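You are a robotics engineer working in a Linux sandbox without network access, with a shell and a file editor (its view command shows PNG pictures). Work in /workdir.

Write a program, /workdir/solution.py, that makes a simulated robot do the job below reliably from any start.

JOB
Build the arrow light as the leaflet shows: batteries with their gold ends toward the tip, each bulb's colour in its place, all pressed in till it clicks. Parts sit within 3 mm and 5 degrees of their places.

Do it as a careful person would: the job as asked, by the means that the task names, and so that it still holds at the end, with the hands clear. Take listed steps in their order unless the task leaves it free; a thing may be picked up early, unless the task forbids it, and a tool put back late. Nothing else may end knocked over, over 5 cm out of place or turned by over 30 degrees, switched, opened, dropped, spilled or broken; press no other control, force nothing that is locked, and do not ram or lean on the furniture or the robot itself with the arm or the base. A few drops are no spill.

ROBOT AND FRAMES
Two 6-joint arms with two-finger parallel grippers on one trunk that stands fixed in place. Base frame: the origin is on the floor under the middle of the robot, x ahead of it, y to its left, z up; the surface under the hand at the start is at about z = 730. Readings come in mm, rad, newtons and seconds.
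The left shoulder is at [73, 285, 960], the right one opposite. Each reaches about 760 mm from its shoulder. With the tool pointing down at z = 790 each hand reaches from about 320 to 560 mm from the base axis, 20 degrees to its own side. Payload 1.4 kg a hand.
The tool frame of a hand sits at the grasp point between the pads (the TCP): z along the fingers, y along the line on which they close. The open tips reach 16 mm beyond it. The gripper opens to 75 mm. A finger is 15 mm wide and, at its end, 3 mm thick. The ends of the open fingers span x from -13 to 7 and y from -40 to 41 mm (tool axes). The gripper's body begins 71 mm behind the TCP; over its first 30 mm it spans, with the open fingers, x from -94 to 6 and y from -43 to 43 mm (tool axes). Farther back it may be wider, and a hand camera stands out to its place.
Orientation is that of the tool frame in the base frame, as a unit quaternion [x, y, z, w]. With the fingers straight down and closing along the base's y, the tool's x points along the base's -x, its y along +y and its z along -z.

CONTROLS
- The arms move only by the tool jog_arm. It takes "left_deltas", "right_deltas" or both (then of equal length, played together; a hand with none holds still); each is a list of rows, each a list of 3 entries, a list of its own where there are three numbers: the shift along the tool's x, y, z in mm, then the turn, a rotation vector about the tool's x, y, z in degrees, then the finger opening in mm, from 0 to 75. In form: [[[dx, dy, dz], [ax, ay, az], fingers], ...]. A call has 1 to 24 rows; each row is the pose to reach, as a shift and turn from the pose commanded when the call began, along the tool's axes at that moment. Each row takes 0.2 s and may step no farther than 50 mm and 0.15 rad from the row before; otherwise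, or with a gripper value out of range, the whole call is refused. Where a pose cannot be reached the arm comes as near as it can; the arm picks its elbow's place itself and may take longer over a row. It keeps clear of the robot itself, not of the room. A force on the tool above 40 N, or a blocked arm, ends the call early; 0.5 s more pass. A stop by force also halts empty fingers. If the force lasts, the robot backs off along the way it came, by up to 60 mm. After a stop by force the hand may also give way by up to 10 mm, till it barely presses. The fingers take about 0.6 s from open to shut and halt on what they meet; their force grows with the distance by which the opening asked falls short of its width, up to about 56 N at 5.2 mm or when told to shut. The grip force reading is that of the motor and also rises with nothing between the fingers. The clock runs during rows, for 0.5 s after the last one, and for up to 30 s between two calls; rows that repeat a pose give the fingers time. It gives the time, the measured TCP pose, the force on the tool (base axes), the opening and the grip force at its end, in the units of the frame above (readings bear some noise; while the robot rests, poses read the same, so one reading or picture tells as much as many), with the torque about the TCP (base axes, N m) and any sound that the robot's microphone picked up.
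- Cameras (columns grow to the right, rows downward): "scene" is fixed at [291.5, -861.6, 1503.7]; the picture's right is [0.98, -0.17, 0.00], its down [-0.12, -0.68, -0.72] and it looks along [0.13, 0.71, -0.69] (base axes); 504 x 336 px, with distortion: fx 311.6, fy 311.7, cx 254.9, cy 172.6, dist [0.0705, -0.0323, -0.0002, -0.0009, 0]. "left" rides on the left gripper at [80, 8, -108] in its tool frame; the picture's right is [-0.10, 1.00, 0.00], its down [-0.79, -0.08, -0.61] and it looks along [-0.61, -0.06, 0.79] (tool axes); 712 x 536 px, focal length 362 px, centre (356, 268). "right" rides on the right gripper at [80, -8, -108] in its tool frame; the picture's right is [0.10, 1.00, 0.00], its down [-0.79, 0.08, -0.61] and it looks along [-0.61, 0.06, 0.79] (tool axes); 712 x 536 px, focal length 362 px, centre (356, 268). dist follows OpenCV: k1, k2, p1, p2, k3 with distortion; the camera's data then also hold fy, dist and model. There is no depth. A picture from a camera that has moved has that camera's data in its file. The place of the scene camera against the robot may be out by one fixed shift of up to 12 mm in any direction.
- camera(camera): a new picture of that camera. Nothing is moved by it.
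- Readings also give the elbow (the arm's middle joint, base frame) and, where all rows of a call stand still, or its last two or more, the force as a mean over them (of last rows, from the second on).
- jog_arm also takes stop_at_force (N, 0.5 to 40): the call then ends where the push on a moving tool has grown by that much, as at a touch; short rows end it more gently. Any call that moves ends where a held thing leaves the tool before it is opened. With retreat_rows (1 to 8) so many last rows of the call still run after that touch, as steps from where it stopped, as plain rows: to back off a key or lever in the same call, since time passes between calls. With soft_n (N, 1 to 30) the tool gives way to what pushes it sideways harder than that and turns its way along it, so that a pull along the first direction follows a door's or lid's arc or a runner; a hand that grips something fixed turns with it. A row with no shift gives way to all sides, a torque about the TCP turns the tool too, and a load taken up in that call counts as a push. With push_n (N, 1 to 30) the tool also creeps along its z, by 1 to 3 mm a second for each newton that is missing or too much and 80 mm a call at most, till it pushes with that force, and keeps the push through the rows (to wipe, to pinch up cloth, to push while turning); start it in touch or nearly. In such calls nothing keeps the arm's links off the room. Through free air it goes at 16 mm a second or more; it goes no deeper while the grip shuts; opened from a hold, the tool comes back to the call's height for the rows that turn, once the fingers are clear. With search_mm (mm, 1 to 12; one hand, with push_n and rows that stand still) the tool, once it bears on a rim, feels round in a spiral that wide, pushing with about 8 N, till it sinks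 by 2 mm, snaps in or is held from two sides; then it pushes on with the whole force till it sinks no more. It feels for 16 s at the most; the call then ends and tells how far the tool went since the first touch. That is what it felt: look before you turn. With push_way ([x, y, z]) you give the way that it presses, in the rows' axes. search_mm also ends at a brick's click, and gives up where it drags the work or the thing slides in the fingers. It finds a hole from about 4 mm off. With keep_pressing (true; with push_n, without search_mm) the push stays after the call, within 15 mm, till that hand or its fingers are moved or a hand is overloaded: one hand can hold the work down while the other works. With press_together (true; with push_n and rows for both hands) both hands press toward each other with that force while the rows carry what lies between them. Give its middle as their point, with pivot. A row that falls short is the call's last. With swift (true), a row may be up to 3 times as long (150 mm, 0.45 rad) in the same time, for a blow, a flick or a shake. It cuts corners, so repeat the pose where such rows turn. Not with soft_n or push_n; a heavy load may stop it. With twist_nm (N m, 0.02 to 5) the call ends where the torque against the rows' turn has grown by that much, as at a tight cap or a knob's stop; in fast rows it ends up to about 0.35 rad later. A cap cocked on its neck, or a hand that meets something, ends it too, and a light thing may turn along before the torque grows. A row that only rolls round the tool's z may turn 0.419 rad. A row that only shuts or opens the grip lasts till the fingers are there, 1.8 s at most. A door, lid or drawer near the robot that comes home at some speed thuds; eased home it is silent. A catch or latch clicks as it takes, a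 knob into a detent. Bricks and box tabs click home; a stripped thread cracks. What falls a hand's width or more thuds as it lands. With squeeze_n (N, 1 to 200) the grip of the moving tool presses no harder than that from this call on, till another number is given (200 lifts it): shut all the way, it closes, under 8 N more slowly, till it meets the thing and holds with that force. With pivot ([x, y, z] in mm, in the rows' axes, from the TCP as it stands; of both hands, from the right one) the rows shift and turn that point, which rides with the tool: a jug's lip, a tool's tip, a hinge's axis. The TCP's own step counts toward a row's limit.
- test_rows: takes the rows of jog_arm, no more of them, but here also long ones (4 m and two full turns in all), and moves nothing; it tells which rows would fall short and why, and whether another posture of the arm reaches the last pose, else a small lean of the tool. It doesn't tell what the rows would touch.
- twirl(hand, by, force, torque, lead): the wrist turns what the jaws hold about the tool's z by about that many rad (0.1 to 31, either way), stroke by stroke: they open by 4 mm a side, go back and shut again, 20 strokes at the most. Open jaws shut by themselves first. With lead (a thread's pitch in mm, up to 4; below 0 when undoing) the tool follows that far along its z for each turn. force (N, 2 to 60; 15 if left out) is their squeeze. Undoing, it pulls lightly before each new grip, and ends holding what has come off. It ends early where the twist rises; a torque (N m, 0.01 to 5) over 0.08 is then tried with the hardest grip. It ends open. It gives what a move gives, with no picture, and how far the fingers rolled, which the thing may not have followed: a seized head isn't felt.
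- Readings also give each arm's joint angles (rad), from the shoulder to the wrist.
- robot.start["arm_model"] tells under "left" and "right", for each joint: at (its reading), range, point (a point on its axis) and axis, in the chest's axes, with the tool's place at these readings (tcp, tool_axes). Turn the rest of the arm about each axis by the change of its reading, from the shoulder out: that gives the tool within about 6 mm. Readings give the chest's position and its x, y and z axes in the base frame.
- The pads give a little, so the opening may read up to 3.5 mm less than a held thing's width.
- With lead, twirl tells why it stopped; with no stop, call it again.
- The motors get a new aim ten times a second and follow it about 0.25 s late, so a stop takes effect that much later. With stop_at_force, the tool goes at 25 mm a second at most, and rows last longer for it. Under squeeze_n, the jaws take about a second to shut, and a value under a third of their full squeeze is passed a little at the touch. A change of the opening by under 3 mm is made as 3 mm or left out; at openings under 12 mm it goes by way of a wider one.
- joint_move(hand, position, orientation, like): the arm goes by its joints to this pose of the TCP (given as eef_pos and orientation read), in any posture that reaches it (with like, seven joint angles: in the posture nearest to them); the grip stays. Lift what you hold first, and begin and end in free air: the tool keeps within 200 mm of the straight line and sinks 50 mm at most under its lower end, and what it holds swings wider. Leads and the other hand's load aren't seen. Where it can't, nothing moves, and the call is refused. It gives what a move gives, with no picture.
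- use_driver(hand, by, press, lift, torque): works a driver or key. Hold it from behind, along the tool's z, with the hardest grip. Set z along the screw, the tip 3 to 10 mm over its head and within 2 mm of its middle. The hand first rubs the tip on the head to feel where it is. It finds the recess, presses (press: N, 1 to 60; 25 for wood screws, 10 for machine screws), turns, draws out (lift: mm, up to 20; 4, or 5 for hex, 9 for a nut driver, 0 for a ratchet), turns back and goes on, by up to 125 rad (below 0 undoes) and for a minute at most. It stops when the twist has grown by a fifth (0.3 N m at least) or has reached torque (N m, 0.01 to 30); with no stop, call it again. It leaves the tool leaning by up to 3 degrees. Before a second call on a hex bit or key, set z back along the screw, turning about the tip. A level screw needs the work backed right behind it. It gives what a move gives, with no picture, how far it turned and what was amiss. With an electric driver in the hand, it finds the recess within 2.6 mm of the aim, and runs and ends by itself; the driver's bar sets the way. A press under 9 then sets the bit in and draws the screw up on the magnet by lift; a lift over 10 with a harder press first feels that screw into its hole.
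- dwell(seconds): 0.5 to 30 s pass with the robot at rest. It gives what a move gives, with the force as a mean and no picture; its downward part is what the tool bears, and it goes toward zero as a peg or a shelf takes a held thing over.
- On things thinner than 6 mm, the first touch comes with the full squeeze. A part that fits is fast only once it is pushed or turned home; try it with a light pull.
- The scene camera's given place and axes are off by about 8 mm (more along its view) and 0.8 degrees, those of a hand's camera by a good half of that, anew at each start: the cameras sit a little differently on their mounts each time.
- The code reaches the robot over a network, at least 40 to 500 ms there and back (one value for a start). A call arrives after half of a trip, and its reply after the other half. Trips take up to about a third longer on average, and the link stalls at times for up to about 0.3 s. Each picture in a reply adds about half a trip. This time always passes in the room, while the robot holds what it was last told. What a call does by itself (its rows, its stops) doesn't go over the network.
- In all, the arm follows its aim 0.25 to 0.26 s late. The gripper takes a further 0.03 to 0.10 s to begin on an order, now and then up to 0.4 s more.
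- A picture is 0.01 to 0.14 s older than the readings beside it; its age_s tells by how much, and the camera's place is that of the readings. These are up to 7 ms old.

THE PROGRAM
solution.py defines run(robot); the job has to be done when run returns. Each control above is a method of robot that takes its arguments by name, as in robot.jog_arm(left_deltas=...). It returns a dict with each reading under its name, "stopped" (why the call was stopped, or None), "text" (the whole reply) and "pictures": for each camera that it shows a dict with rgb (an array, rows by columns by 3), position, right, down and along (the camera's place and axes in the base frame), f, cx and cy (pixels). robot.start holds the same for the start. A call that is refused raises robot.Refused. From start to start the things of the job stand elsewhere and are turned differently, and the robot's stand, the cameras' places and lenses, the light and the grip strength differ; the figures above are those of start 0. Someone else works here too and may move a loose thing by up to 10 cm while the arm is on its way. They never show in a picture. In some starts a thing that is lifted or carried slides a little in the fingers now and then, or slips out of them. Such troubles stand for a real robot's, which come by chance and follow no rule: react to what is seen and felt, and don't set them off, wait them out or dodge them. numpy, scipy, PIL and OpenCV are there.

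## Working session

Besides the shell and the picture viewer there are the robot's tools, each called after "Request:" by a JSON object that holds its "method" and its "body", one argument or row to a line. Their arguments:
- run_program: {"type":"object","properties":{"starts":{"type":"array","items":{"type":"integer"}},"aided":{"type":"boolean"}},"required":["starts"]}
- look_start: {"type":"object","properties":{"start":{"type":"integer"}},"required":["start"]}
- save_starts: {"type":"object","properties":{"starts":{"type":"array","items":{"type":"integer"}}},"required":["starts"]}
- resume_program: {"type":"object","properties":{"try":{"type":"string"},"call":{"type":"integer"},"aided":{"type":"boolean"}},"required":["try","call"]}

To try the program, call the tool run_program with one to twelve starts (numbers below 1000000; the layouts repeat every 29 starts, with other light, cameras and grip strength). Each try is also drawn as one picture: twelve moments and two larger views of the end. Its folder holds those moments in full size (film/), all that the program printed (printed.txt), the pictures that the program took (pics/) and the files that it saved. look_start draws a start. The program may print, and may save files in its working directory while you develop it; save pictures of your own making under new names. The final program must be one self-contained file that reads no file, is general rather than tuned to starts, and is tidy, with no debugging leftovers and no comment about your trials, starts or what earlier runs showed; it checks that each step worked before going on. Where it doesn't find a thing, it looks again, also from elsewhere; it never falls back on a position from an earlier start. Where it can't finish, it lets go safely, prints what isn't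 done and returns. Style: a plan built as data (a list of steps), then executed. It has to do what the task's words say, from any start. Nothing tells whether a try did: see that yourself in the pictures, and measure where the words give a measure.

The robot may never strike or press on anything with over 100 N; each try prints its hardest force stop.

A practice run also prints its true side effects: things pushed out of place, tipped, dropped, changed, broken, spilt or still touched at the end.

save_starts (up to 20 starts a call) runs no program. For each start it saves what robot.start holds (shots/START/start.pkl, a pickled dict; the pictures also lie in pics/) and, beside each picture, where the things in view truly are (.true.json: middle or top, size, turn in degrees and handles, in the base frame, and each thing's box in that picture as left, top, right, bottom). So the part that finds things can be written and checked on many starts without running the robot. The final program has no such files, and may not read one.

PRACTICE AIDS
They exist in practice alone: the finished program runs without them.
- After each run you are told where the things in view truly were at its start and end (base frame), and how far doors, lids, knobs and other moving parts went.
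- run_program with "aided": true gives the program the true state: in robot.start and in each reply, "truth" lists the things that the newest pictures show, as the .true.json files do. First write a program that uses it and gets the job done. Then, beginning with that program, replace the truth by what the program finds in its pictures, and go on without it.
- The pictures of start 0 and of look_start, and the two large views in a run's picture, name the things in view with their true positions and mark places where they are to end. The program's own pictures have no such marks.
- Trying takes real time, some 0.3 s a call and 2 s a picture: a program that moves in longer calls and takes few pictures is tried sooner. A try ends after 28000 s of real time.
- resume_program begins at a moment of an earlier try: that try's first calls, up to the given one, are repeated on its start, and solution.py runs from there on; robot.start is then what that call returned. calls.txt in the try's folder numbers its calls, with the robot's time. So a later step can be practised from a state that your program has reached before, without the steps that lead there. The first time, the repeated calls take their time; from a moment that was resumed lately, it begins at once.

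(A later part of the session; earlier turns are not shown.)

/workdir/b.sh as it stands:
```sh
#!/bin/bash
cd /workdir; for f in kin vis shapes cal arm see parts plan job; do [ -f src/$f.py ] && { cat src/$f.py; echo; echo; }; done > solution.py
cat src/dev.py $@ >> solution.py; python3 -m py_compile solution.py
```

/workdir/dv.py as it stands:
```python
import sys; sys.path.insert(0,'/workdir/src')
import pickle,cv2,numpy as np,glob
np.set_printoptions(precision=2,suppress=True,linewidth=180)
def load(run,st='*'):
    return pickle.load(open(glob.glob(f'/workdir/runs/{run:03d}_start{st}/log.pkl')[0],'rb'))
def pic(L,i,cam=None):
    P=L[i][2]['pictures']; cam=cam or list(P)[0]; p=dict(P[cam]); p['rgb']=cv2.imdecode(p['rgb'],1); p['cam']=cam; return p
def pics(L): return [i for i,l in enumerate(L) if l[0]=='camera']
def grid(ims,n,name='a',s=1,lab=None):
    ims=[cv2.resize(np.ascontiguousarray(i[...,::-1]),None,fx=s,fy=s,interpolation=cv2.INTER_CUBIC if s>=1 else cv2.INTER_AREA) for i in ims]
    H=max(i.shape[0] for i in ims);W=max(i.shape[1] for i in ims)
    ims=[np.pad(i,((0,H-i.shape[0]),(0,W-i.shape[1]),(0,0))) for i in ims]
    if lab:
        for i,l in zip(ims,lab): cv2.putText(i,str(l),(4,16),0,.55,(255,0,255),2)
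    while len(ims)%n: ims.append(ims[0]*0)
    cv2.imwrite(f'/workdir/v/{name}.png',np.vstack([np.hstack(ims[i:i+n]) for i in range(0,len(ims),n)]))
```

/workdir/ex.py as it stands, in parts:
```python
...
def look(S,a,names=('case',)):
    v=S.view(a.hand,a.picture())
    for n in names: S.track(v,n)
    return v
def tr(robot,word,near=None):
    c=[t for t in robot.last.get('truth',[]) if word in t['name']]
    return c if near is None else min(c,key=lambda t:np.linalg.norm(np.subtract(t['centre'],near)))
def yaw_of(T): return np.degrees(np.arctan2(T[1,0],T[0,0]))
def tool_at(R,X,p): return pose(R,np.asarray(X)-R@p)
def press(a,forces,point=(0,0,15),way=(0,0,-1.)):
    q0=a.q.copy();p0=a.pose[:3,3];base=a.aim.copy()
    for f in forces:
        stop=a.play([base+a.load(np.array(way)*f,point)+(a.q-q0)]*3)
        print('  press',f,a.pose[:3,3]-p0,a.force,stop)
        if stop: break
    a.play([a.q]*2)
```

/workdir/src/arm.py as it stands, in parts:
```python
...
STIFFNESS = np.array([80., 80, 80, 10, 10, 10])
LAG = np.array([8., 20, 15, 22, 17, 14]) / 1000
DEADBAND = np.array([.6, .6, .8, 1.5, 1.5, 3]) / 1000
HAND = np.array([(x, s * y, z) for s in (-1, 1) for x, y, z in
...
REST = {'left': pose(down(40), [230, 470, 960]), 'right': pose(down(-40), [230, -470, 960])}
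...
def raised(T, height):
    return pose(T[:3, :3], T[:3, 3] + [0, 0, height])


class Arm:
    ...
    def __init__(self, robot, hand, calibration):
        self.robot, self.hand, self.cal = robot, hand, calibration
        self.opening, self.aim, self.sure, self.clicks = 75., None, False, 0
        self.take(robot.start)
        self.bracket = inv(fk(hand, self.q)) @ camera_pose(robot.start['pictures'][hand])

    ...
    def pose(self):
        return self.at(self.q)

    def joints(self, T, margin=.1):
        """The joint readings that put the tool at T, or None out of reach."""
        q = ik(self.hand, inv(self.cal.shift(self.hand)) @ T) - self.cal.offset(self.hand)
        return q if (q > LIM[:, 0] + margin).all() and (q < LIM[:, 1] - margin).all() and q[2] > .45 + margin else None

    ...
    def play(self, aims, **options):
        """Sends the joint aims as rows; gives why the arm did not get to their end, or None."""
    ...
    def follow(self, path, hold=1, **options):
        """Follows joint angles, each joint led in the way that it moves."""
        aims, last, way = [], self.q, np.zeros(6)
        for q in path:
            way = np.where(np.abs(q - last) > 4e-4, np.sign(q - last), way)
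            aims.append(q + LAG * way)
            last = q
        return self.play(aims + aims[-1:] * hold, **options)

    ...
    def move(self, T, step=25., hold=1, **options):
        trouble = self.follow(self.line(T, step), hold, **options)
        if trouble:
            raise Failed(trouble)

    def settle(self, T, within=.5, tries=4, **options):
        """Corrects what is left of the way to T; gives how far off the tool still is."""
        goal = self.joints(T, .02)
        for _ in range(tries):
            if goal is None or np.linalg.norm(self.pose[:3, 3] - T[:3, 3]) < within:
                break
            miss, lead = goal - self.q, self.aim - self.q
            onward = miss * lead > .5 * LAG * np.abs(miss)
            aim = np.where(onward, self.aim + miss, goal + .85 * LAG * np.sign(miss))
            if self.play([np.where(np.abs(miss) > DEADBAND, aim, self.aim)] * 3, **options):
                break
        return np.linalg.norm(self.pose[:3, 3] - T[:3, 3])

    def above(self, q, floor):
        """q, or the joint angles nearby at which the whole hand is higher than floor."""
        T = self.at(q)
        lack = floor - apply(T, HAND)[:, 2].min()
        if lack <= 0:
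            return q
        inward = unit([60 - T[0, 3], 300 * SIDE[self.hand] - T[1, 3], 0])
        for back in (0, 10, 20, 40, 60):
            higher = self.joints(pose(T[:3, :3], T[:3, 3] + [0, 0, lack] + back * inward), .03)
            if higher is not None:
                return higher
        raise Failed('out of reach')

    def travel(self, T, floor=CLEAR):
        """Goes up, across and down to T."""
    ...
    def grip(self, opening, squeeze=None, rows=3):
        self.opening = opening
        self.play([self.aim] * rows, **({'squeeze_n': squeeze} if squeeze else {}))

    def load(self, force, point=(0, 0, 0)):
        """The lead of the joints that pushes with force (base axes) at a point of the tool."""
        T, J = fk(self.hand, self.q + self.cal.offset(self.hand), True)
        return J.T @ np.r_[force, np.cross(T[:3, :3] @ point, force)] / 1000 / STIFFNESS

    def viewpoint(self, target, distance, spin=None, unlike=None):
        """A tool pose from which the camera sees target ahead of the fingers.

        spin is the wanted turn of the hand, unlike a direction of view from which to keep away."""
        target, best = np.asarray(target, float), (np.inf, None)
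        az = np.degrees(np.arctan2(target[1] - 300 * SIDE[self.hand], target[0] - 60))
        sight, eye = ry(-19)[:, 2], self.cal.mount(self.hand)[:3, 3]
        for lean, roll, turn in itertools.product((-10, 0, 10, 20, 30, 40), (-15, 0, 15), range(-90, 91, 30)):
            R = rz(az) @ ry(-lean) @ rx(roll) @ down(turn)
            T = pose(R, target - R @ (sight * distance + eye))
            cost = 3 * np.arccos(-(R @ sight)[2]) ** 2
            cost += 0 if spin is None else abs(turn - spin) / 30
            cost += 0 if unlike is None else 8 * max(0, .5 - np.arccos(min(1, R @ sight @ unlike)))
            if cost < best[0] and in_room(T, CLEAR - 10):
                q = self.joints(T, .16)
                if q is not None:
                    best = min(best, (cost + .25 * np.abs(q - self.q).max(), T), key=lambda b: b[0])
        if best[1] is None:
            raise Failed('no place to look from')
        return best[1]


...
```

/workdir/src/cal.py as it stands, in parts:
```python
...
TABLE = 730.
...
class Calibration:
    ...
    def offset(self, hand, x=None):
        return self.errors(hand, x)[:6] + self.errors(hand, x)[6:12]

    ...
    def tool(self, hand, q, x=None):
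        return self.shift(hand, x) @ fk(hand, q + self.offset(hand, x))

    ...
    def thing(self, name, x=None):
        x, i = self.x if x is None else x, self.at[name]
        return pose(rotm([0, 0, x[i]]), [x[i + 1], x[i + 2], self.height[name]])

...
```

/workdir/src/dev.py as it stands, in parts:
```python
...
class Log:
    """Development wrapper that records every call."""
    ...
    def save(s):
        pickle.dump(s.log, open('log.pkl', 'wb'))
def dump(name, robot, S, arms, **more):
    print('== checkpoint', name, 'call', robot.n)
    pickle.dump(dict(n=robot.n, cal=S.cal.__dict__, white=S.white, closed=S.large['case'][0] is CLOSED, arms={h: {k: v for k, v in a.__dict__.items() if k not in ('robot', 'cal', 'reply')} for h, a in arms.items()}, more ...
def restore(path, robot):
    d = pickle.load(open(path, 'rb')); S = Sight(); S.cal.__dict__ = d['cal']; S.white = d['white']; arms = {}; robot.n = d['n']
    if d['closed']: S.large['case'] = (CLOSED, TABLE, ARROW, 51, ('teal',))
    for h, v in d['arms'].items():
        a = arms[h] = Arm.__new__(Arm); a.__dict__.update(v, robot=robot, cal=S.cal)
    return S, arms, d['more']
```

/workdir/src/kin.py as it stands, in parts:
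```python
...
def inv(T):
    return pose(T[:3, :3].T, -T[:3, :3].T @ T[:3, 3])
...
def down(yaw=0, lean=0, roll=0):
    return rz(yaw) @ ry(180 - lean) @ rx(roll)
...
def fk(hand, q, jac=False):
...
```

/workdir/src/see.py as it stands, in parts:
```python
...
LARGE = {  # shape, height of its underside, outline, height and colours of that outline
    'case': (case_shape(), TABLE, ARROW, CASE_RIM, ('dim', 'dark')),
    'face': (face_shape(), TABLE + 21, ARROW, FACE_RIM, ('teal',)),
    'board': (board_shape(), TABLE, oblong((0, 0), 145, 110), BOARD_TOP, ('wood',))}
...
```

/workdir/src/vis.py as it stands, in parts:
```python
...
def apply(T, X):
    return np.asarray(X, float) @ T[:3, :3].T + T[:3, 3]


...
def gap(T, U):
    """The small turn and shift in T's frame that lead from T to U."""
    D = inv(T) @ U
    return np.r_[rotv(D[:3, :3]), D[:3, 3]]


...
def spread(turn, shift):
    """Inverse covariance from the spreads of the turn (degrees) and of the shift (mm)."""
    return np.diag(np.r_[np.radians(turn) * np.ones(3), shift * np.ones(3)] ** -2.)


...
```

```bash
cd /workdir; python3 - <<'E'
s=open('src/arm.py').read()
a=s.index("    def settle(");b=s.index("    def above(")
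s=s[:a]+'''    def settle(self, T, within=.8, tries=3):
        """Corrects what is left of the way to T; gives how far off to the side the tool still is."""
        goal = self.joints(T, .02)
        for _ in range(tries):
            if goal is None or np.linalg.norm((self.pose[:3, 3] - T[:3, 3]) * [1, 1, .4]) < within:
                break
            miss, rest = goal - self.q, goal + self.sag(goal)
            onward = (self.aim - self.q - self.sag(goal)) * np.sign(miss) > .3 * LAG
            aim = np.where(onward, self.aim + miss, rest + .6 * LAG * np.sign(miss))
            if self.play([np.where(np.abs(miss) > DEADBAND, aim, self.aim)] * 3):
                break
        return np.linalg.norm(self.pose[:2, 3] - T[:2, 3])

'''+s[b:]
s=s.replace("aims.append(q + LAG * way)","aims.append(q + LAG * way + self.sag(q))")
s=s.replace("DEADBAND = np.array([.6, .6, .8, 1.5, 1.5, 3]) / 1000","DEADBAND = np.array([1.5, 1.5, 1.5, 3, 3, 5]) / 1000")
a=s.index("    def load(");b=s.index("    def viewpoint(")
s=s[:a]+'''    def load(self, force, point=(0, 0, 0), q=None):
        """The lead of the joints that pushes with force (base axes) at a point of the tool."""
        T, J = fk(self.hand, (self.q if q is None else q) + self.cal.offset(self.hand), True)
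        return J.T @ np.r_[force, np.cross(T[:3, :3] @ point, force)] / 1000 / STIFFNESS

    def sag(self, q):
        """The lead that bears what the hand carries."""
        return self.load([0, 0, self.burden[0]], self.burden[1], q) if self.burden else 0

'''+s[b:]
s=s.replace("self.opening, self.aim, self.sure, self.clicks = 75., None, False, 0","self.opening, self.aim, self.sure, self.clicks, self.burden = 75., None, False, 0, None")
open('src/arm.py','w').write(s)
s=open('src/dev.py').read()
s=s.replace("a.__dict__.update(v, robot=robot, cal=S.cal)","a.burden = None; a.__dict__.update(v, robot=robot, cal=S.cal)")
open('src/dev.py','w').write(s)
E
cat >> ex.py <<'E'
def run(robot):
    robot=Log(robot)
    try: main(robot)
    finally: robot.save()
E
cat > exp6.py <<'E'
def main(robot):
    S,arms,m=restore('/workdir/runs/010_start0/c2.pkl',robot);a=arms['right'];cal=S.cal
    G=pose(m['G'][:3,:3],[-1,0,10.4])
    def goal():
        C=cal.thing('case');return tool_at(down(yaw_of(C)+180),apply(C,[-93.5,0,19.8]),G[:3,3])
    a.travel(raised(goal(),45));v=look(S,a);print(v.found)
    T=goal();a.move(raised(T,14),10,hold=2);print(a.settle(raised(T,14)));v=look(S,a);print(v.found,goal()[:3,3]-T[:3,3]);T=goal();print('off',a.pose[:3,3]-T[:3,3])
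    a.move(raised(T,0),4,hold=2);print('off',a.pose[:3,3]-T[:3,3],a.force);v=look(S,a);print(tr(robot,'batt'),apply(cal.thing('case'),[-93.5,0,19.8]))
    press(a,[3,6,10,14,18,22,26],G[:3,3]);v=look(S,a);print(tr(robot,'batt'))
    a.grip(21);a.move(raised(T,50));v=look(S,a);print(tr(robot,'batt'),tr(robot,'case'))
    dump('c3',robot,S,arms)
E
./b.sh ex.py exp6.py
```

```text
(no output)
```

Request:
{"method": "resume_program", "body": {
  "try": "010_start0",
  "call": 53,
  "aided": true
}}

```text
start 0: the program ran to its end; ended at 166 s after 20 calls; force stops 0; side effects: none; picture: runs/012_start0/film.png
truly, at the start (base frame, mm): arrow light case middle [418.0, -65.0, 754.0], turned -168.0 degrees; teal arrow face middle [526.0, 248.0, 760.0], turned -87.0 degrees; white party plaque middle [588.0, -533.0, 746.0], turned 26.0 degrees; black switch knob middle [432.0, 371.0, 749.0], turned -87.0 degrees; blue and gold battery middle [611.0, -339.0, 746.0], turned -54.0 degrees; blue and gold battery middle [383.0, -378.0, 742.0], turned -156.0 degrees; red push-in bulb middle [502.0, -550.0, 743.0], turned -61.0 degrees; yellow push-in bulb middle [435.0, -253.0, 752.0], turned -40.0 degrees; blue push-in bulb middle [371.0, -494.0, 741.0], turned 141.0 degrees; red push-in bulb middle [344.0, -481.0, 741.0], turned 77.0 degrees; yellow push-in bulb middle [379.0, -301.0, 741.0], turned -150.0 degrees; blue push-in bulb middle [604.0, -397.0, 750.0], turned -24.0 degrees; red push-in bulb middle [580.0, -155.0, 741.0], turned 61.0 degrees; yellow push-in bulb middle [503.0, -250.0, 750.0], turned 63.0 degrees; blue push-in bulb middle [513.0, -441.0, 750.0], turned 43.0 degrees; arrow face board middle [526.0, 250.0, 740.0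], turned -87.0 degrees
truly, at the end (base frame, mm): arrow light case middle [318.0, -35.0, 754.0], turned 146.0 degrees; teal arrow face middle [526.0, 248.0, 760.0], turned -87.0 degrees; white party plaque middle [588.0, -533.0, 746.0], turned 26.0 degrees; black switch knob middle [432.0, 371.0, 749.0], turned -87.0 degrees; blue and gold battery middle [611.0, -339.0, 746.0], turned -54.0 degrees; blue and gold battery middle [395.0, -87.0, 758.0], turned 152.0 degrees; red push-in bulb middle [501.0, -550.0, 743.0], turned -62.0 degrees; yellow push-in bulb middle [435.0, -253.0, 752.0], turned -40.0 degrees; blue push-in bulb middle [371.0, -494.0, 741.0], turned 141.0 degrees; red push-in bulb middle [344.0, -481.0, 741.0], turned 77.0 degrees; yellow push-in bulb middle [379.0, -301.0, 741.0], turned -150.0 degrees; blue push-in bulb middle [604.0, -397.0, 750.0], turned -24.0 degrees; red push-in bulb middle [580.0, -155.0, 741.0], turned 61.0 degrees; yellow push-in bulb middle [503.0, -249.0, 750.0], turned 71.0 degrees; blue push-in bulb middle [514.0, -441.0, 750.0], turned 42.0 degrees; yellow birthday t-shirt middle [300.0, 519.0, 758.0], its own corners (two of the hem, then the upper outer ends) [[237.0, 537.0, 732.0], [266.0, 450.0, 732.0], [296.0, 423.0, 731.0], [256.0, 601.0, 731.0]], the middle of its top edge [400.0, 498.0, 732.0], 20% lying open
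{'case'}
0.5159218676704599
{'case'} [ 0.1 -0.4  0. ]
off [-1.3  0.4 11.9]
off [0.3 0.4 9.9] [ 0.2 -0.5  5.3]
[{'name': 'blue and gold battery', 'centre': [611.0, -339.0, 746.0], 'size': [50.0, 14.0, 14.0], 'yaw': -54.0, 'tilt': 0, 'foot_top_z': [739.0, 753.0]}, {'name': 'blue and gold battery', 'centre': [393.0, -84.0, 766.0], 'size': [50.0, 14.0, 14.0], 'yaw': 147.0, 'tilt': 17, 'foot_top_z': [755.0, 778.0]}] [395.8 -83.7 749.8]
  press 3 [ 1.5 -0.7 -6.4] [-0.6 -0.3  6.7] None
  press 6 [  1.9  -1.1 -11.7] [-0.2  0.7 11.3] None
  press 10 [  1.9  -1.  -13.3] [ 1.1  0.7 18.1] None
  press 14 [  1.4  -0.8 -14.6] [-1.2  0.6 22.2] None
  press 18 [  1.2  -1.2 -15.7] [-1.4  0.6 26.1] None
  press 22 [ -1.3  -2.2 -18. ] [-1.6  0.4 29.8] None
  press 26 [ -2.9  -2.9 -22.1] [ 0.1  1.1 32.8] None
[{'name': 'blue and gold battery', 'centre': [611.0, -339.0, 746.0], 'size': [50.0, 14.0, 14.0], 'yaw': -54.0, 'tilt': 0, 'foot_top_z': [739.0, 753.0]}, {'name': 'blue and gold battery', 'centre': [394.0, -85.0, 758.0], 'size': [50.0, 14.0, 14.0], 'yaw': 147.0, 'tilt': 24, 'foot_top_z': [743.0, 773.0]}]
[{'name': 'blue and gold battery', 'centre': [611.0, -339.0, 746.0], 'size': [50.0, 14.0, 14.0], 'yaw': -54.0, 'tilt': 0, 'foot_top_z': [739.0, 753.0]}, {'name': 'blue and gold battery', 'centre': [395.0, -87.0, 758.0], 'size': [50.0, 14.0, 14.0], 'yaw': 152.0, 'tilt': 22, 'foot_top_z': [743.0, 772.0]}] [{'name': 'arrow light case', 'centre': [318.0, -35.0, 754.0], 'size': [285.0, 200.0, 48.0], 'yaw': 146.0, 'tilt': 0, 'foot_top_z': [730.0, 778.0]}]
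== checkpoint c3 call 73
```

```bash
cd /workdir; cat > t0.py <<'E'
exec(open('mk.py').read())
L=load(10,0);I=pics(L);M=load(12,0);J=pics(M)
ims=[pic(L,I[-2])['rgb'][60:330,220:500],pic(L,I[-1])['rgb'][60:330,220:500]]+[pic(M,j)['rgb'][60:330,220:500] for j in J[1:]]
grid(ims,3,'a',1.7)
for i in I[-2:]: print([t for t in L[i][2]['truth'] if 'batt' in t['name']])
E
python3 t0.py
```

```text
[{'name': 'blue and gold battery', 'centre': [611.0, -339.0, 746.0], 'size': [50.0, 14.0, 14.0], 'yaw': -54.0, 'tilt': 0, 'foot_top_z': [739.0, 753.0]}, {'name': 'blue and gold battery', 'centre': [383.0, -378.0, 742.0], 'size': [50.0, 14.0, 14.0], 'yaw': -156.0, 'tilt': 15, 'foot_top_z': [729.0, 756.0]}]
[{'name': 'blue and gold battery', 'centre': [611.0, -339.0, 746.0], 'size': [50.0, 14.0, 14.0], 'yaw': -54.0, 'tilt': 0, 'foot_top_z': [739.0, 753.0]}, {'name': 'blue and gold battery', 'centre': [381.0, -377.0, 798.0], 'size': [50.0, 14.0, 14.0], 'yaw': -155.0, 'tilt': 19, 'foot_top_z': [784.0, 812.0]}]
```

View /workdir/v/a.png

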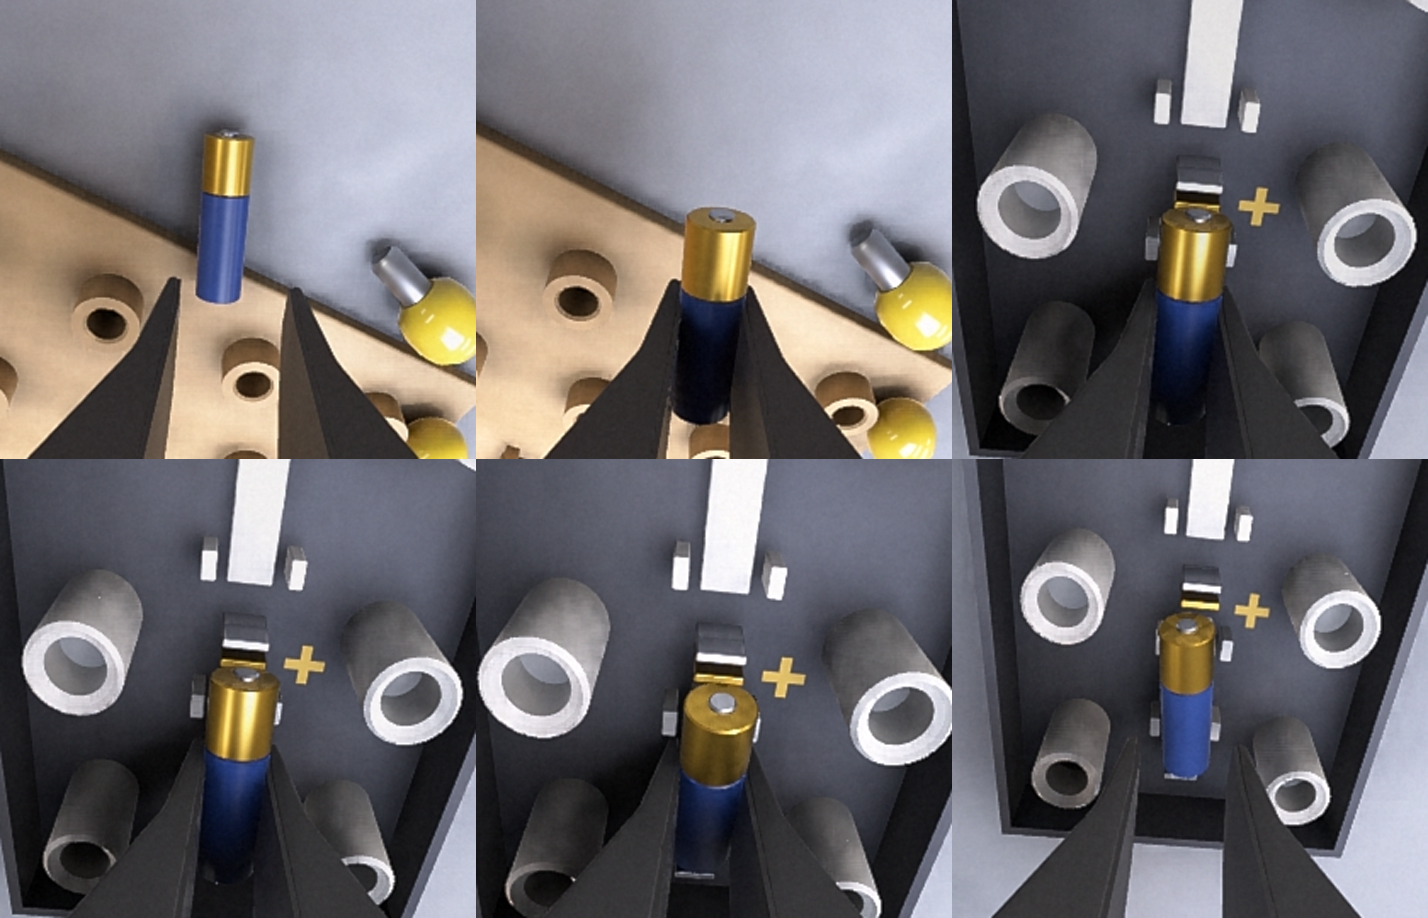

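```bash
cd /workdir; cat > exp6.py <<'E'
def main(robot):
    S,arms,m=restore('/workdir/runs/010_start0/c2.pkl',robot);a=arms['right'];cal=S.cal
    G=m['G']
    def goal():
        C=cal.thing('case');return tool_at(down(yaw_of(C)+180),apply(C,[-93.5,0,19.8]),G[:3,3])
    def b(): return [(t['centre'],t['yaw'],t['foot_top_z']) for t in tr(robot,'batt')][1:]
    a.travel(raised(goal(),45));v=look(S,a);print(v.found)
    T=goal();a.move(raised(T,22),10,hold=2);print(a.settle(raised(T,22)));v=look(S,a);print(v.found,goal()[:3,3]-T[:3,3]);T=goal();print('off',a.pose[:3,3]-T[:3,3])
    a.move(raised(T,0),4,hold=2);print('off',a.pose[:3,3]-T[:3,3],a.force);v=look(S,a);print(b(),apply(cal.thing('case'),[-93.5,0,19.8]))
    press(a,[2,4,7,10,14,18,22],G[:3,3]);v=look(S,a);print(b())
    a.grip(21);a.move(raised(T,50));v=look(S,a);print(b(),tr(robot,'case'))
    dump('c3',robot,S,arms)
E
./b.sh ex.py exp6.py
```

```text
(no output)
```

Request:
{"method": "resume_program", "body": {
  "try": "010_start0",
  "call": 53,
  "aided": true
}}

```text
start 0: the program ran to its end; ended at 167 s after 21 calls; force stops 0; side effects: none; picture: runs/013_start0/film.png
truly, at the start (base frame, mm): arrow light case middle [418.0, -65.0, 754.0], turned -168.0 degrees; teal arrow face middle [526.0, 248.0, 760.0], turned -87.0 degrees; white party plaque middle [588.0, -533.0, 746.0], turned 26.0 degrees; black switch knob middle [432.0, 371.0, 749.0], turned -87.0 degrees; blue and gold battery middle [611.0, -339.0, 746.0], turned -54.0 degrees; blue and gold battery middle [383.0, -378.0, 742.0], turned -156.0 degrees; red push-in bulb middle [502.0, -550.0, 743.0], turned -61.0 degrees; yellow push-in bulb middle [435.0, -253.0, 752.0], turned -40.0 degrees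; blue push-in bulb middle [371.0, -494.0, 741.0], turned 141.0 degrees; red push-in bulb middle [344.0, -481.0, 741.0], turned 77.0 degrees; yellow push-in bulb middle [379.0, -301.0, 741.0], turned -150.0 degrees; blue push-in bulb middle [604.0, -397.0, 750.0], turned -24.0 degrees; red push-in bulb middle [580.0, -155.0, 741.0], turned 61.0 degrees; yellow push-in bulb middle [503.0, -250.0, 750.0], turned 63.0 degrees; blue push-in bulb middle [513.0, -441.0, 750.0], turned 43.0 degrees; arrow face board middle [526.0, 250.0, 740.0], turned -87.0 degrees
truly, at the end (base frame, mm): arrow light case middle [318.0, -35.0, 754.0], turned 146.0 degrees; teal arrow face middle [526.0, 248.0, 760.0], turned -87.0 degrees; white party plaque middle [588.0, -533.0, 746.0], turned 26.0 degrees; black switch knob middle [432.0, 371.0, 749.0], turned -87.0 degrees; blue and gold battery middle [611.0, -339.0, 746.0], turned -54.0 degrees; blue and gold battery middle [395.0, -87.0, 757.0], turned 145.0 degrees; red push-in bulb middle [501.0, -550.0, 743.0], turned -62.0 degrees; yellow push-in bulb middle [435.0, -253.0, 752.0], turned -40.0 degrees; blue push-in bulb middle [371.0, -494.0, 741.0], turned 141.0 degrees; red push-in bulb middle [344.0, -481.0, 741.0], turned 77.0 degrees; yellow push-in bulb middle [379.0, -301.0, 741.0], turned -150.0 degrees; blue push-in bulb middle [604.0, -397.0, 750.0], turned -24.0 degrees; red push-in bulb middle [580.0, -155.0, 741.0], turned 61.0 degrees; yellow push-in bulb middle [503.0, -249.0, 750.0], turned 71.0 degrees; blue push-in bulb middle [514.0, -441.0, 750.0], turned 42.0 degrees; yellow birthday t-shirt middle [300.0, 519.0, 758.0], its own corners (two of the hem, then the upper outer ends) [[237.0, 537.0, 732.0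], [266.0, 450.0, 732.0], [296.0, 423.0, 731.0], [256.0, 601.0, 731.0]], the middle of its top edge [400.0, 498.0, 732.0], 20% lying open
{'case'}
1.8750907365232348
{'case'} [-0.1  0.2  0. ]
off [ 0.4  0.5 20.2]
off [-0.4  0.1  6.5] [-1.2 -0.3  7.9]
[([395.0, -87.0, 758.0], 146.0, [746.0, 769.0])] [395.4 -83.1 749.8]
  press 2 [ 0.7 -0.7 -0.5] [-0.6 -1.  10.1] None
  press 4 [ 0.7 -1.  -1.3] [-1.6 -1.1 10.9] None
  press 7 [ 0.7 -1.1 -2. ] [-0.5  0.7 14.1] None
  press 10 [ 0.7 -1.5 -2.9] [-1.9 -0.7 16.7] None
  press 14 [ 0.4 -1.5 -3.9] [-1.1  0.1 21.1] None
  press 18 [ 0.  -1.3 -5. ] [-0.5 -1.1 23.6] None
  press 22 [-0.4 -1.1 -6.5] [-1.4 -1.8 28.2] None
[([395.0, -87.0, 757.0], 146.0, [746.0, 768.0])]
[([395.0, -87.0, 757.0], 145.0, [748.0, 767.0])] [{'name': 'arrow light case', 'centre': [318.0, -35.0, 754.0], 'size': [285.0, 200.0, 48.0], 'yaw': 146.0, 'tilt': 0, 'foot_top_z': [730.0, 778.0]}]
== checkpoint c3 call 74
```

```bash
cd /workdir; cat > exp6.py <<'E'
def main(robot):
    S,arms,m=restore('/workdir/runs/013_start0/c3.pkl',robot);a=arms['right'];cal=S.cal
    def goal():
        C=cal.thing('case');return tool_at(down(yaw_of(C)+180),apply(C,[-93.5,0,19.8+7]),[1,0,15.5])
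    def b(): return [(t['centre'],t['yaw'],t['foot_top_z']) for t in tr(robot,'batt')][1:]
    a.grip(0,200);T=goal();a.move(raised(T,15),10,hold=2);print(a.settle(raised(T,15)));v=look(S,a);print(a.width)
    a.move(raised(T,6),4,hold=2);print('off',a.pose[:3,3]-T[:3,3],a.force)
    press(a,[2,4,7,10,14,18,22,26,30],[1,0,15]);v=look(S,a);print(b())
    a.opening=30;a.move(raised(T,50));v=look(S,a);print(b(),tr(robot,'case'))
    dump('c4',robot,S,arms)
E
./b.sh ex.py exp6.py
```

```text
(no output)
```

Request:
{"method": "resume_program", "body": {
  "try": "013_start0",
  "call": 74,
  "aided": true
}}

```text
start 0: the program ran to its end; ended at 197 s after 19 calls; force stops 0; side effects: arrow back is still touched; arrow cell2 is still touched; picture: runs/014_start0/film.png
truly, at the start (base frame, mm): arrow light case middle [418.0, -65.0, 754.0], turned -168.0 degrees; teal arrow face middle [526.0, 248.0, 760.0], turned -87.0 degrees; white party plaque middle [588.0, -533.0, 746.0], turned 26.0 degrees; black switch knob middle [432.0, 371.0, 749.0], turned -87.0 degrees; blue and gold battery middle [611.0, -339.0, 746.0], turned -54.0 degrees; blue and gold battery middle [383.0, -378.0, 742.0], turned -156.0 degrees; red push-in bulb middle [502.0, -550.0, 743.0], turned -61.0 degrees; yellow push-in bulb middle [435.0, -253.0, 752.0], turned -40.0 degrees; blue push-in bulb middle [371.0, -494.0, 741.0], turned 141.0 degrees; red push-in bulb middle [344.0, -481.0, 741.0], turned 77.0 degrees; yellow push-in bulb middle [379.0, -301.0, 741.0], turned -150.0 degrees; blue push-in bulb middle [604.0, -397.0, 750.0], turned -24.0 degrees; red push-in bulb middle [580.0, -155.0, 741.0], turned 61.0 degrees; yellow push-in bulb middle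 [503.0, -250.0, 750.0], turned 63.0 degrees; blue push-in bulb middle [513.0, -441.0, 750.0], turned 43.0 degrees; arrow face board middle [526.0, 250.0, 740.0], turned -87.0 degrees
truly, at the end (base frame, mm): arrow light case middle [334.0, -36.0, 772.0], turned 143.0 degrees; teal arrow face middle [526.0, 248.0, 760.0], turned -87.0 degrees; white party plaque middle [588.0, -533.0, 746.0], turned 26.0 degrees; black switch knob middle [432.0, 371.0, 749.0], turned -87.0 degrees; blue and gold battery middle [611.0, -339.0, 746.0], turned -54.0 degrees; blue and gold battery middle [409.0, -91.0, 781.0], turned 144.0 degrees; red push-in bulb middle [501.0, -550.0, 743.0], turned -62.0 degrees; yellow push-in bulb middle [435.0, -253.0, 752.0], turned -40.0 degrees; blue push-in bulb middle [371.0, -494.0, 741.0], turned 141.0 degrees; red push-in bulb middle [344.0, -481.0, 741.0], turned 77.0 degrees; yellow push-in bulb middle [379.0, -301.0, 741.0], turned -150.0 degrees; blue push-in bulb middle [604.0, -397.0, 750.0], turned -24.0 degrees; red push-in bulb middle [580.0, -155.0, 741.0], turned 61.0 degrees; yellow push-in bulb middle [503.0, -249.0, 750.0], turned 71.0 degrees; blue push-in bulb middle [514.0, -441.0, 750.0], turned 42.0 degrees; yellow birthday t-shirt middle [300.0, 519.0, 758.0], its own corners (two of the hem, then the upper outer ends) [[237.0, 537.0, 732.0], [266.0, 450.0, 732.0], [296.0, 423.0, 731.0], [256.0, 601.0, 731.0]], the middle of its top edge [400.0, 498.0, 732.0], 20% lying open
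0.6937235228624604
0.0
off [ 0.7 -0.2  7.8] [ 0.2 -0.1  0.4]
  press 2 [-0.8 -0.1 -1. ] [ 0.1 -0.1  3.1] None
  press 4 [-0.7 -0.4 -2. ] [ 0.4 -0.9  5.5] None
  press 7 [-0.7 -1.5 -4.9] [ 0.4 -1.1  8.5] None
  press 10 [-11.5 -10.6 -25.8] [0.1 0.3 8. ] None
  press 14 [-12.2 -10.6 -29.2] [-0.5 -0.2 15.6] None
  press 18 [-12.  -11.3 -30. ] [ 1.1  0.  21.7] None
  press 22 [-11.6 -11.8 -31.1] [-0.5  0.4 24. ] None
  press 26 [-12.  -12.4 -32.7] [-1.5 -0.6 29.4] None
  press 30 [-15.9 -13.8 -37.4] [-0.1  0.1 31. ] None
[([396.0, -87.0, 754.0], 146.0, [744.0, 764.0])]
[([409.0, -91.0, 781.0], 144.0, [769.0, 792.0])] [{'name': 'arrow light case', 'centre': [334.0, -36.0, 772.0], 'size': [285.0, 200.0, 48.0], 'yaw': 143.0, 'tilt': 8, 'foot_top_z': [724.0, 820.0]}]
== checkpoint c4 call 93
```

```bash
cd /workdir; cat > t0.py <<'E'
exec(open('mk.py').read())
L=load(13,0);I=pics(L);M=load(14,0);J=pics(M)
ims=[pic(L,i)['rgb'][60:330,220:500] for i in I[-3:]]+[pic(M,j)['rgb'][60:330,220:500] for j in J]
ims=[(255*(i/255)**.6).astype(np.uint8) for i in ims]
grid(ims,3,'a',1.7)
E
python3 t0.py
```

```text
(no output)
```

View /workdir/v/a.png

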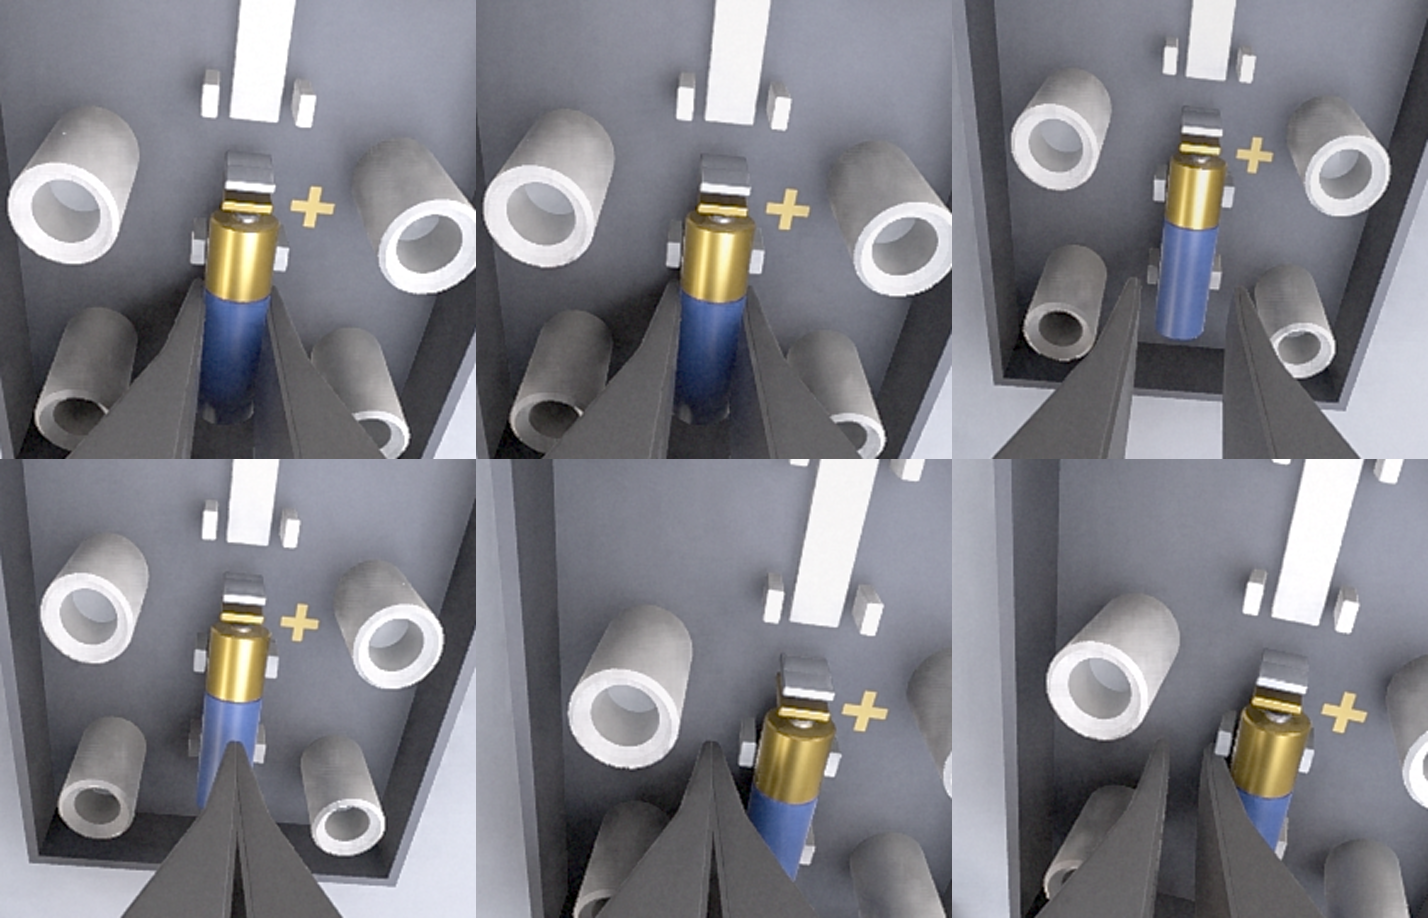

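```bash
cd /workdir; python3 - <<'E'
s=open('ex.py').read()
a=s.index("def press(");b=s.index("def run(")
s=s[:a]+'''def press(a,forces,point=(0,0,15),way=(0,0,-1.),T=None,back=True):
    T=a.pose if T is None else T;p0=T[:3,3];way=np.array(way)
    for f in forces:
        U=pose(T[:3,:3],p0+way*((a.pose[:3,3]-p0)@way));q=a.joints(U,.0)
        stop=a.play([q+a.load(way*f,point)+a.sag(q)]*3)
        print('  press',f,a.pose[:3,3]-p0,a.force,stop)
        if stop: break
    if back: a.play([a.q+a.sag(a.q)]*2)
'''+s[b:]
open('ex.py','w').write(s)
E
cat > exp6.py <<'E'
def main(robot):
    S,arms,m=restore('/workdir/runs/013_start0/c3.pkl',robot);a=arms['right'];cal=S.cal
    def goal():
        C=cal.thing('case');return tool_at(down(yaw_of(C)+180),apply(C,[-93.5,0,19.8+5.7]),[1,0,15.5])
    def b(): return [(t['centre'],t['yaw'],t['foot_top_z']) for t in tr(robot,'batt')][1:]
    a.grip(8,200);T=goal();a.move(raised(T,15),10,hold=2);print(a.settle(raised(T,15)));v=look(S,a);print(a.width)
    a.move(raised(T,6),4,hold=2);print('off',a.pose[:3,3]-T[:3,3],a.force)
    press(a,[4,7,10,14,18,22,26,30,34],[1,0,15],T=T);print(a.width);v=look(S,a);print(b())
    a.move(raised(T,50));v=look(S,a);print(b(),tr(robot,'case'))
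    dump('c4',robot,S,arms)
E
./b.sh ex.py exp6.py
```

```text
(no output)
```

Request:
{"method": "resume_program", "body": {
  "try": "013_start0",
  "call": 74,
  "aided": true
}}

```text
start 0: the program ran to its end; ended at 200 s after 20 calls; force stops 0; side effects: none; picture: runs/015_start0/film.png
truly, at the start (base frame, mm): arrow light case middle [418.0, -65.0, 754.0], turned -168.0 degrees; teal arrow face middle [526.0, 248.0, 760.0], turned -87.0 degrees; white party plaque middle [588.0, -533.0, 746.0], turned 26.0 degrees; black switch knob middle [432.0, 371.0, 749.0], turned -87.0 degrees; blue and gold battery middle [611.0, -339.0, 746.0], turned -54.0 degrees; blue and gold battery middle [383.0, -378.0, 742.0], turned -156.0 degrees; red push-in bulb middle [502.0, -550.0, 743.0], turned -61.0 degrees; yellow push-in bulb middle [435.0, -253.0, 752.0], turned -40.0 degrees; blue push-in bulb middle [371.0, -494.0, 741.0], turned 141.0 degrees; red push-in bulb middle [344.0, -481.0, 741.0], turned 77.0 degrees; yellow push-in bulb middle [379.0, -301.0, 741.0], turned -150.0 degrees; blue push-in bulb middle [604.0, -397.0, 750.0], turned -24.0 degrees; red push-in bulb middle [580.0, -155.0, 741.0], turned 61.0 degrees; yellow push-in bulb middle [503.0, -250.0, 750.0], turned 63.0 degrees; blue push-in bulb middle [513.0, -441.0, 750.0], turned 43.0 degrees; arrow face board middle [526.0, 250.0, 740.0], turned -87.0 degrees
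truly, at the end (base frame, mm): arrow light case middle [318.0, -35.0, 754.0], turned 146.0 degrees; teal arrow face middle [526.0, 248.0, 760.0], turned -87.0 degrees; white party plaque middle [588.0, -533.0, 746.0], turned 26.0 degrees; black switch knob middle [432.0, 371.0, 749.0], turned -87.0 degrees; blue and gold battery middle [611.0, -339.0, 746.0], turned -54.0 degrees; blue and gold battery middle [395.0, -87.0, 751.0], turned 145.0 degrees; red push-in bulb middle [501.0, -550.0, 743.0], turned -62.0 degrees; yellow push-in bulb middle [435.0, -253.0, 752.0], turned -40.0 degrees; blue push-in bulb middle [371.0, -494.0, 741.0], turned 141.0 degrees; red push-in bulb middle [344.0, -481.0, 741.0], turned 77.0 degrees; yellow push-in bulb middle [379.0, -301.0, 741.0], turned -150.0 degrees; blue push-in bulb middle [604.0, -397.0, 750.0], turned -24.0 degrees; red push-in bulb middle [580.0, -155.0, 741.0], turned 61.0 degrees; yellow push-in bulb middle [503.0, -249.0, 750.0], turned 71.0 degrees; blue push-in bulb middle [514.0, -441.0, 750.0], turned 42.0 degrees; yellow birthday t-shirt middle [300.0, 519.0, 758.0], its own corners (two of the hem, then the upper outer ends) [[237.0, 537.0, 732.0], [266.0, 450.0, 732.0], [296.0, 423.0, 731.0], [256.0, 601.0, 731.0]], the middle of its top edge [400.0, 498.0, 732.0], 20% lying open
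3.5811988576565987
9.0
off [0.7 0.3 8. ] [-1.1  0.3  2.1]
  press 4 [ 0.8 -0.8  8. ] [ 0.4 -0.1  1.2] None
  press 7 [ 0.5 -0.9  7.1] [-0.4 -0.6  2.2] None
  press 10 [ 1.2 -1.   3.7] [0.4 0.2 3.2] None
   # 85 heard: snap
  press 14 [ 0.7 -1.7 -0.8] [ 0.1 -0.9  8.4] None
  press 18 [ 1.2 -2.1 -2.5] [-0.8  0.1 14.6] None
  press 22 [ 0.7 -2.  -3.6] [ 0.9 -0.2 17.5] None
  press 26 [ 0.7 -2.3 -4.9] [-0.1  1.  21.5] None
  press 30 [-0.4 -2.2 -7.1] [-0.4  0.7 27.9] None
  press 34 [ -1.6  -3.3 -11.3] [-1.3  0.3 28.9] None
8.1
[([395.0, -87.0, 751.0], 145.0, [743.0, 759.0])]
[([395.0, -87.0, 751.0], 145.0, [743.0, 759.0])] [{'name': 'arrow light case', 'centre': [318.0, -35.0, 754.0], 'size': [285.0, 200.0, 48.0], 'yaw': 146.0, 'tilt': 0, 'foot_top_z': [730.0, 778.0]}]
== checkpoint c4 call 94
```

```bash
cd /workdir; python3 - <<'E'
exec(open('mk.py').read())
L=load(15,0);print([(k,v) for k,v in L[11][2].items() if 'hear' in k or k=='stopped'],[k for k in L[11][2]])
E
cat > exp6.py <<'E'
def main(robot):
    S,arms,m=restore('/workdir/runs/015_start0/c4.pkl',robot);cal=S.cal
    arms['right'].opening=75;arms['right'].travel(REST['right']);a=arms['left']
    def f(): return [(t['centre'],t['yaw'],t['tilt'],t['foot_top_z']) for t in tr(robot,'teal')]
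    def grasp():
        F=cal.thing('face');return tool_at(down(yaw_of(F)+180),apply(F,[-10,-53.5,7.5]),[-2,0,15.5])
    a.opening=16;a.travel(raised(grasp(),50));v=look(S,a,('face',));print(v.found)
    T=grasp();a.move(raised(T,20),10,hold=2);a.move(T,6,hold=2);print('off',a.pose[:3,3]-T[:3,3])
    a.grip(0,200,6);print(a.width);v=look(S,a,('face',));print(v.found);G=inv(a.pose)@cal.thing('face')
    a.move(raised(T,60),10,hold=2);print('off',a.pose[:3,3]-raised(T,60)[:3,3],(a.aim-a.q)*1000,a.load([0,0,1],G[:3,3])*1000)
    v=look(S,a,());F,sh,n,_=settle(v,LARGE['face'][0],v.tool@G,spread(3,5));print('inhand',gap(v.tool@G,F)*[57,57,57,1,1,1],sh,n,f());G=inv(v.tool)@F
    a.burden=(1.5,G[:3,3])
    def goal(): return cal.thing('case')@pose(p=[0,0,33])@inv(G)
    a.travel(raised(goal(),60),TABLE+110);v=look(S,a,('case',));print(v.found,a.pose[:3,3]-goal()[:3,3])
    F,sh,n,_=settle(v,LARGE['face'][0],v.tool@G,spread(3,5));print('inhand',gap(v.tool@G,F)*[57,57,57,1,1,1],sh,n,f());G=inv(v.tool)@F
    a.move(raised(goal(),22),8,hold=2);v=look(S,a,('case',));print(v.found,gap(goal(),a.pose)*[57,57,57,1,1,1],f())
    dump('c5',robot,S,arms,G=G)
E
./b.sh ex.py exp6.py
```

```text
[('stopped', None), ('heard', 'snap')] ['stopped', 'text', 'clock', 'left_eef_pos', 'left_orientation', 'left_ft_force', 'left_mean force', 'left_wrist_torque', 'left_gripper_width', 'left_grip_force', 'left_joint angles', 'left_elbow', 'right_eef_pos', 'right_orientation', 'right_ft_force', 'right_mean force', 'right_wrist_torque', 'right_gripper_width', 'right_grip_force', 'right_joint angles', 'right_elbow', "right joints allow a turn about the tool's z of", 'chest position', 'chest axes', 'heard', 'truth', 'pictures']
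```

Request:
{"method": "resume_program", "body": {
  "try": "015_start0",
  "call": 94,
  "aided": true
}}

```text
start 0: the program ran to its end; ended at 233 s after 14 calls; force stops 0; side effects: arrow face is still touched; picture: runs/016_start0/film.png
truly, at the start (base frame, mm): arrow light case middle [418.0, -65.0, 754.0], turned -168.0 degrees; teal arrow face middle [526.0, 248.0, 760.0], turned -87.0 degrees; white party plaque middle [588.0, -533.0, 746.0], turned 26.0 degrees; black switch knob middle [432.0, 371.0, 749.0], turned -87.0 degrees; blue and gold battery middle [611.0, -339.0, 746.0], turned -54.0 degrees; blue and gold battery middle [383.0, -378.0, 742.0], turned -156.0 degrees; red push-in bulb middle [502.0, -550.0, 743.0], turned -61.0 degrees; yellow push-in bulb middle [435.0, -253.0, 752.0], turned -40.0 degrees; blue push-in bulb middle [371.0, -494.0, 741.0], turned 141.0 degrees; red push-in bulb middle [344.0, -481.0, 741.0], turned 77.0 degrees; yellow push-in bulb middle [379.0, -301.0, 741.0], turned -150.0 degrees; blue push-in bulb middle [604.0, -397.0, 750.0], turned -24.0 degrees; red push-in bulb middle [580.0, -155.0, 741.0], turned 61.0 degrees; yellow push-in bulb middle [503.0, -250.0, 750.0], turned 63.0 degrees; blue push-in bulb middle [513.0, -441.0, 750.0], turned 43.0 degrees; arrow face board middle [526.0, 250.0, 740.0], turned -87.0 degrees
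truly, at the end (base frame, mm): arrow light case middle [318.0, -35.0, 754.0], turned 146.0 degrees; teal arrow face middle [312.0, -31.0, 794.0], turned 146.0 degrees; white party plaque middle [588.0, -533.0, 746.0], turned 26.0 degrees; blue and gold battery middle [611.0, -339.0, 746.0], turned -54.0 degrees; red push-in bulb middle [501.0, -550.0, 743.0], turned -62.0 degrees; yellow push-in bulb middle [435.0, -253.0, 752.0], turned -40.0 degrees; blue push-in bulb middle [371.0, -494.0, 741.0], turned 141.0 degrees; red push-in bulb middle [344.0, -481.0, 741.0], turned 77.0 degrees; yellow push-in bulb middle [379.0, -301.0, 741.0], turned -150.0 degrees; blue push-in bulb middle [604.0, -397.0, 750.0], turned -24.0 degrees; red push-in bulb middle [580.0, -155.0, 741.0], turned 61.0 degrees; yellow push-in bulb middle [503.0, -249.0, 750.0], turned 71.0 degrees; blue push-in bulb middle [514.0, -441.0, 750.0], turned 42.0 degrees; arrow face board middle [526.0, 250.0, 740.0], turned -87.0 degrees; bulb board middle [510.0, -395.0, 741.0], turned -90.0 degrees; arrow light leaflet middle [786.0, -85.0, 863.0], turned -82.0 degrees
{'face'}
off [ 0.5 -0.7  2.5]
2.6
{'face'}
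off [ -8.5  -0.8 -10.3] [ -1.2 -38.4 -30.6  18.7   1.7   9.9] [ 0.  -5.3 -3.4 -4.6 -5.1 -0.2]
inhand [-0.1 -0.2 -0.1  0.1  0.  -0.2] 0.9375 210 [([518.0, 248.0, 804.0], -88.0, 2, [790.0, 817.0])]
set() [-6.4 -0.5 58.8]
inhand [-0.4  0.   0.  -0.1 -0.1 -0.3] 0.9777777777777777 220 [([307.0, -30.0, 829.0], 146.0, 1, [817.0, 841.0])]
set() [  0.1   0.    0.    0.9  -0.6 -24. ] [([312.0, -31.0, 794.0], 146.0, 1, [783.0, 804.0])]
== checkpoint c5 call 108
```

```bash
cd /workdir; ls runs | tail -4; cat > t0.py <<'E'
exec(open('mk.py').read())
L=load(16,0);I=pics(L)
grid([pic(L,i)['rgb'] for i in I[-4:]],2,'a',1)
E
python3 t0.py
```

```text
013_start0
014_start0
015_start0
016_start0
```

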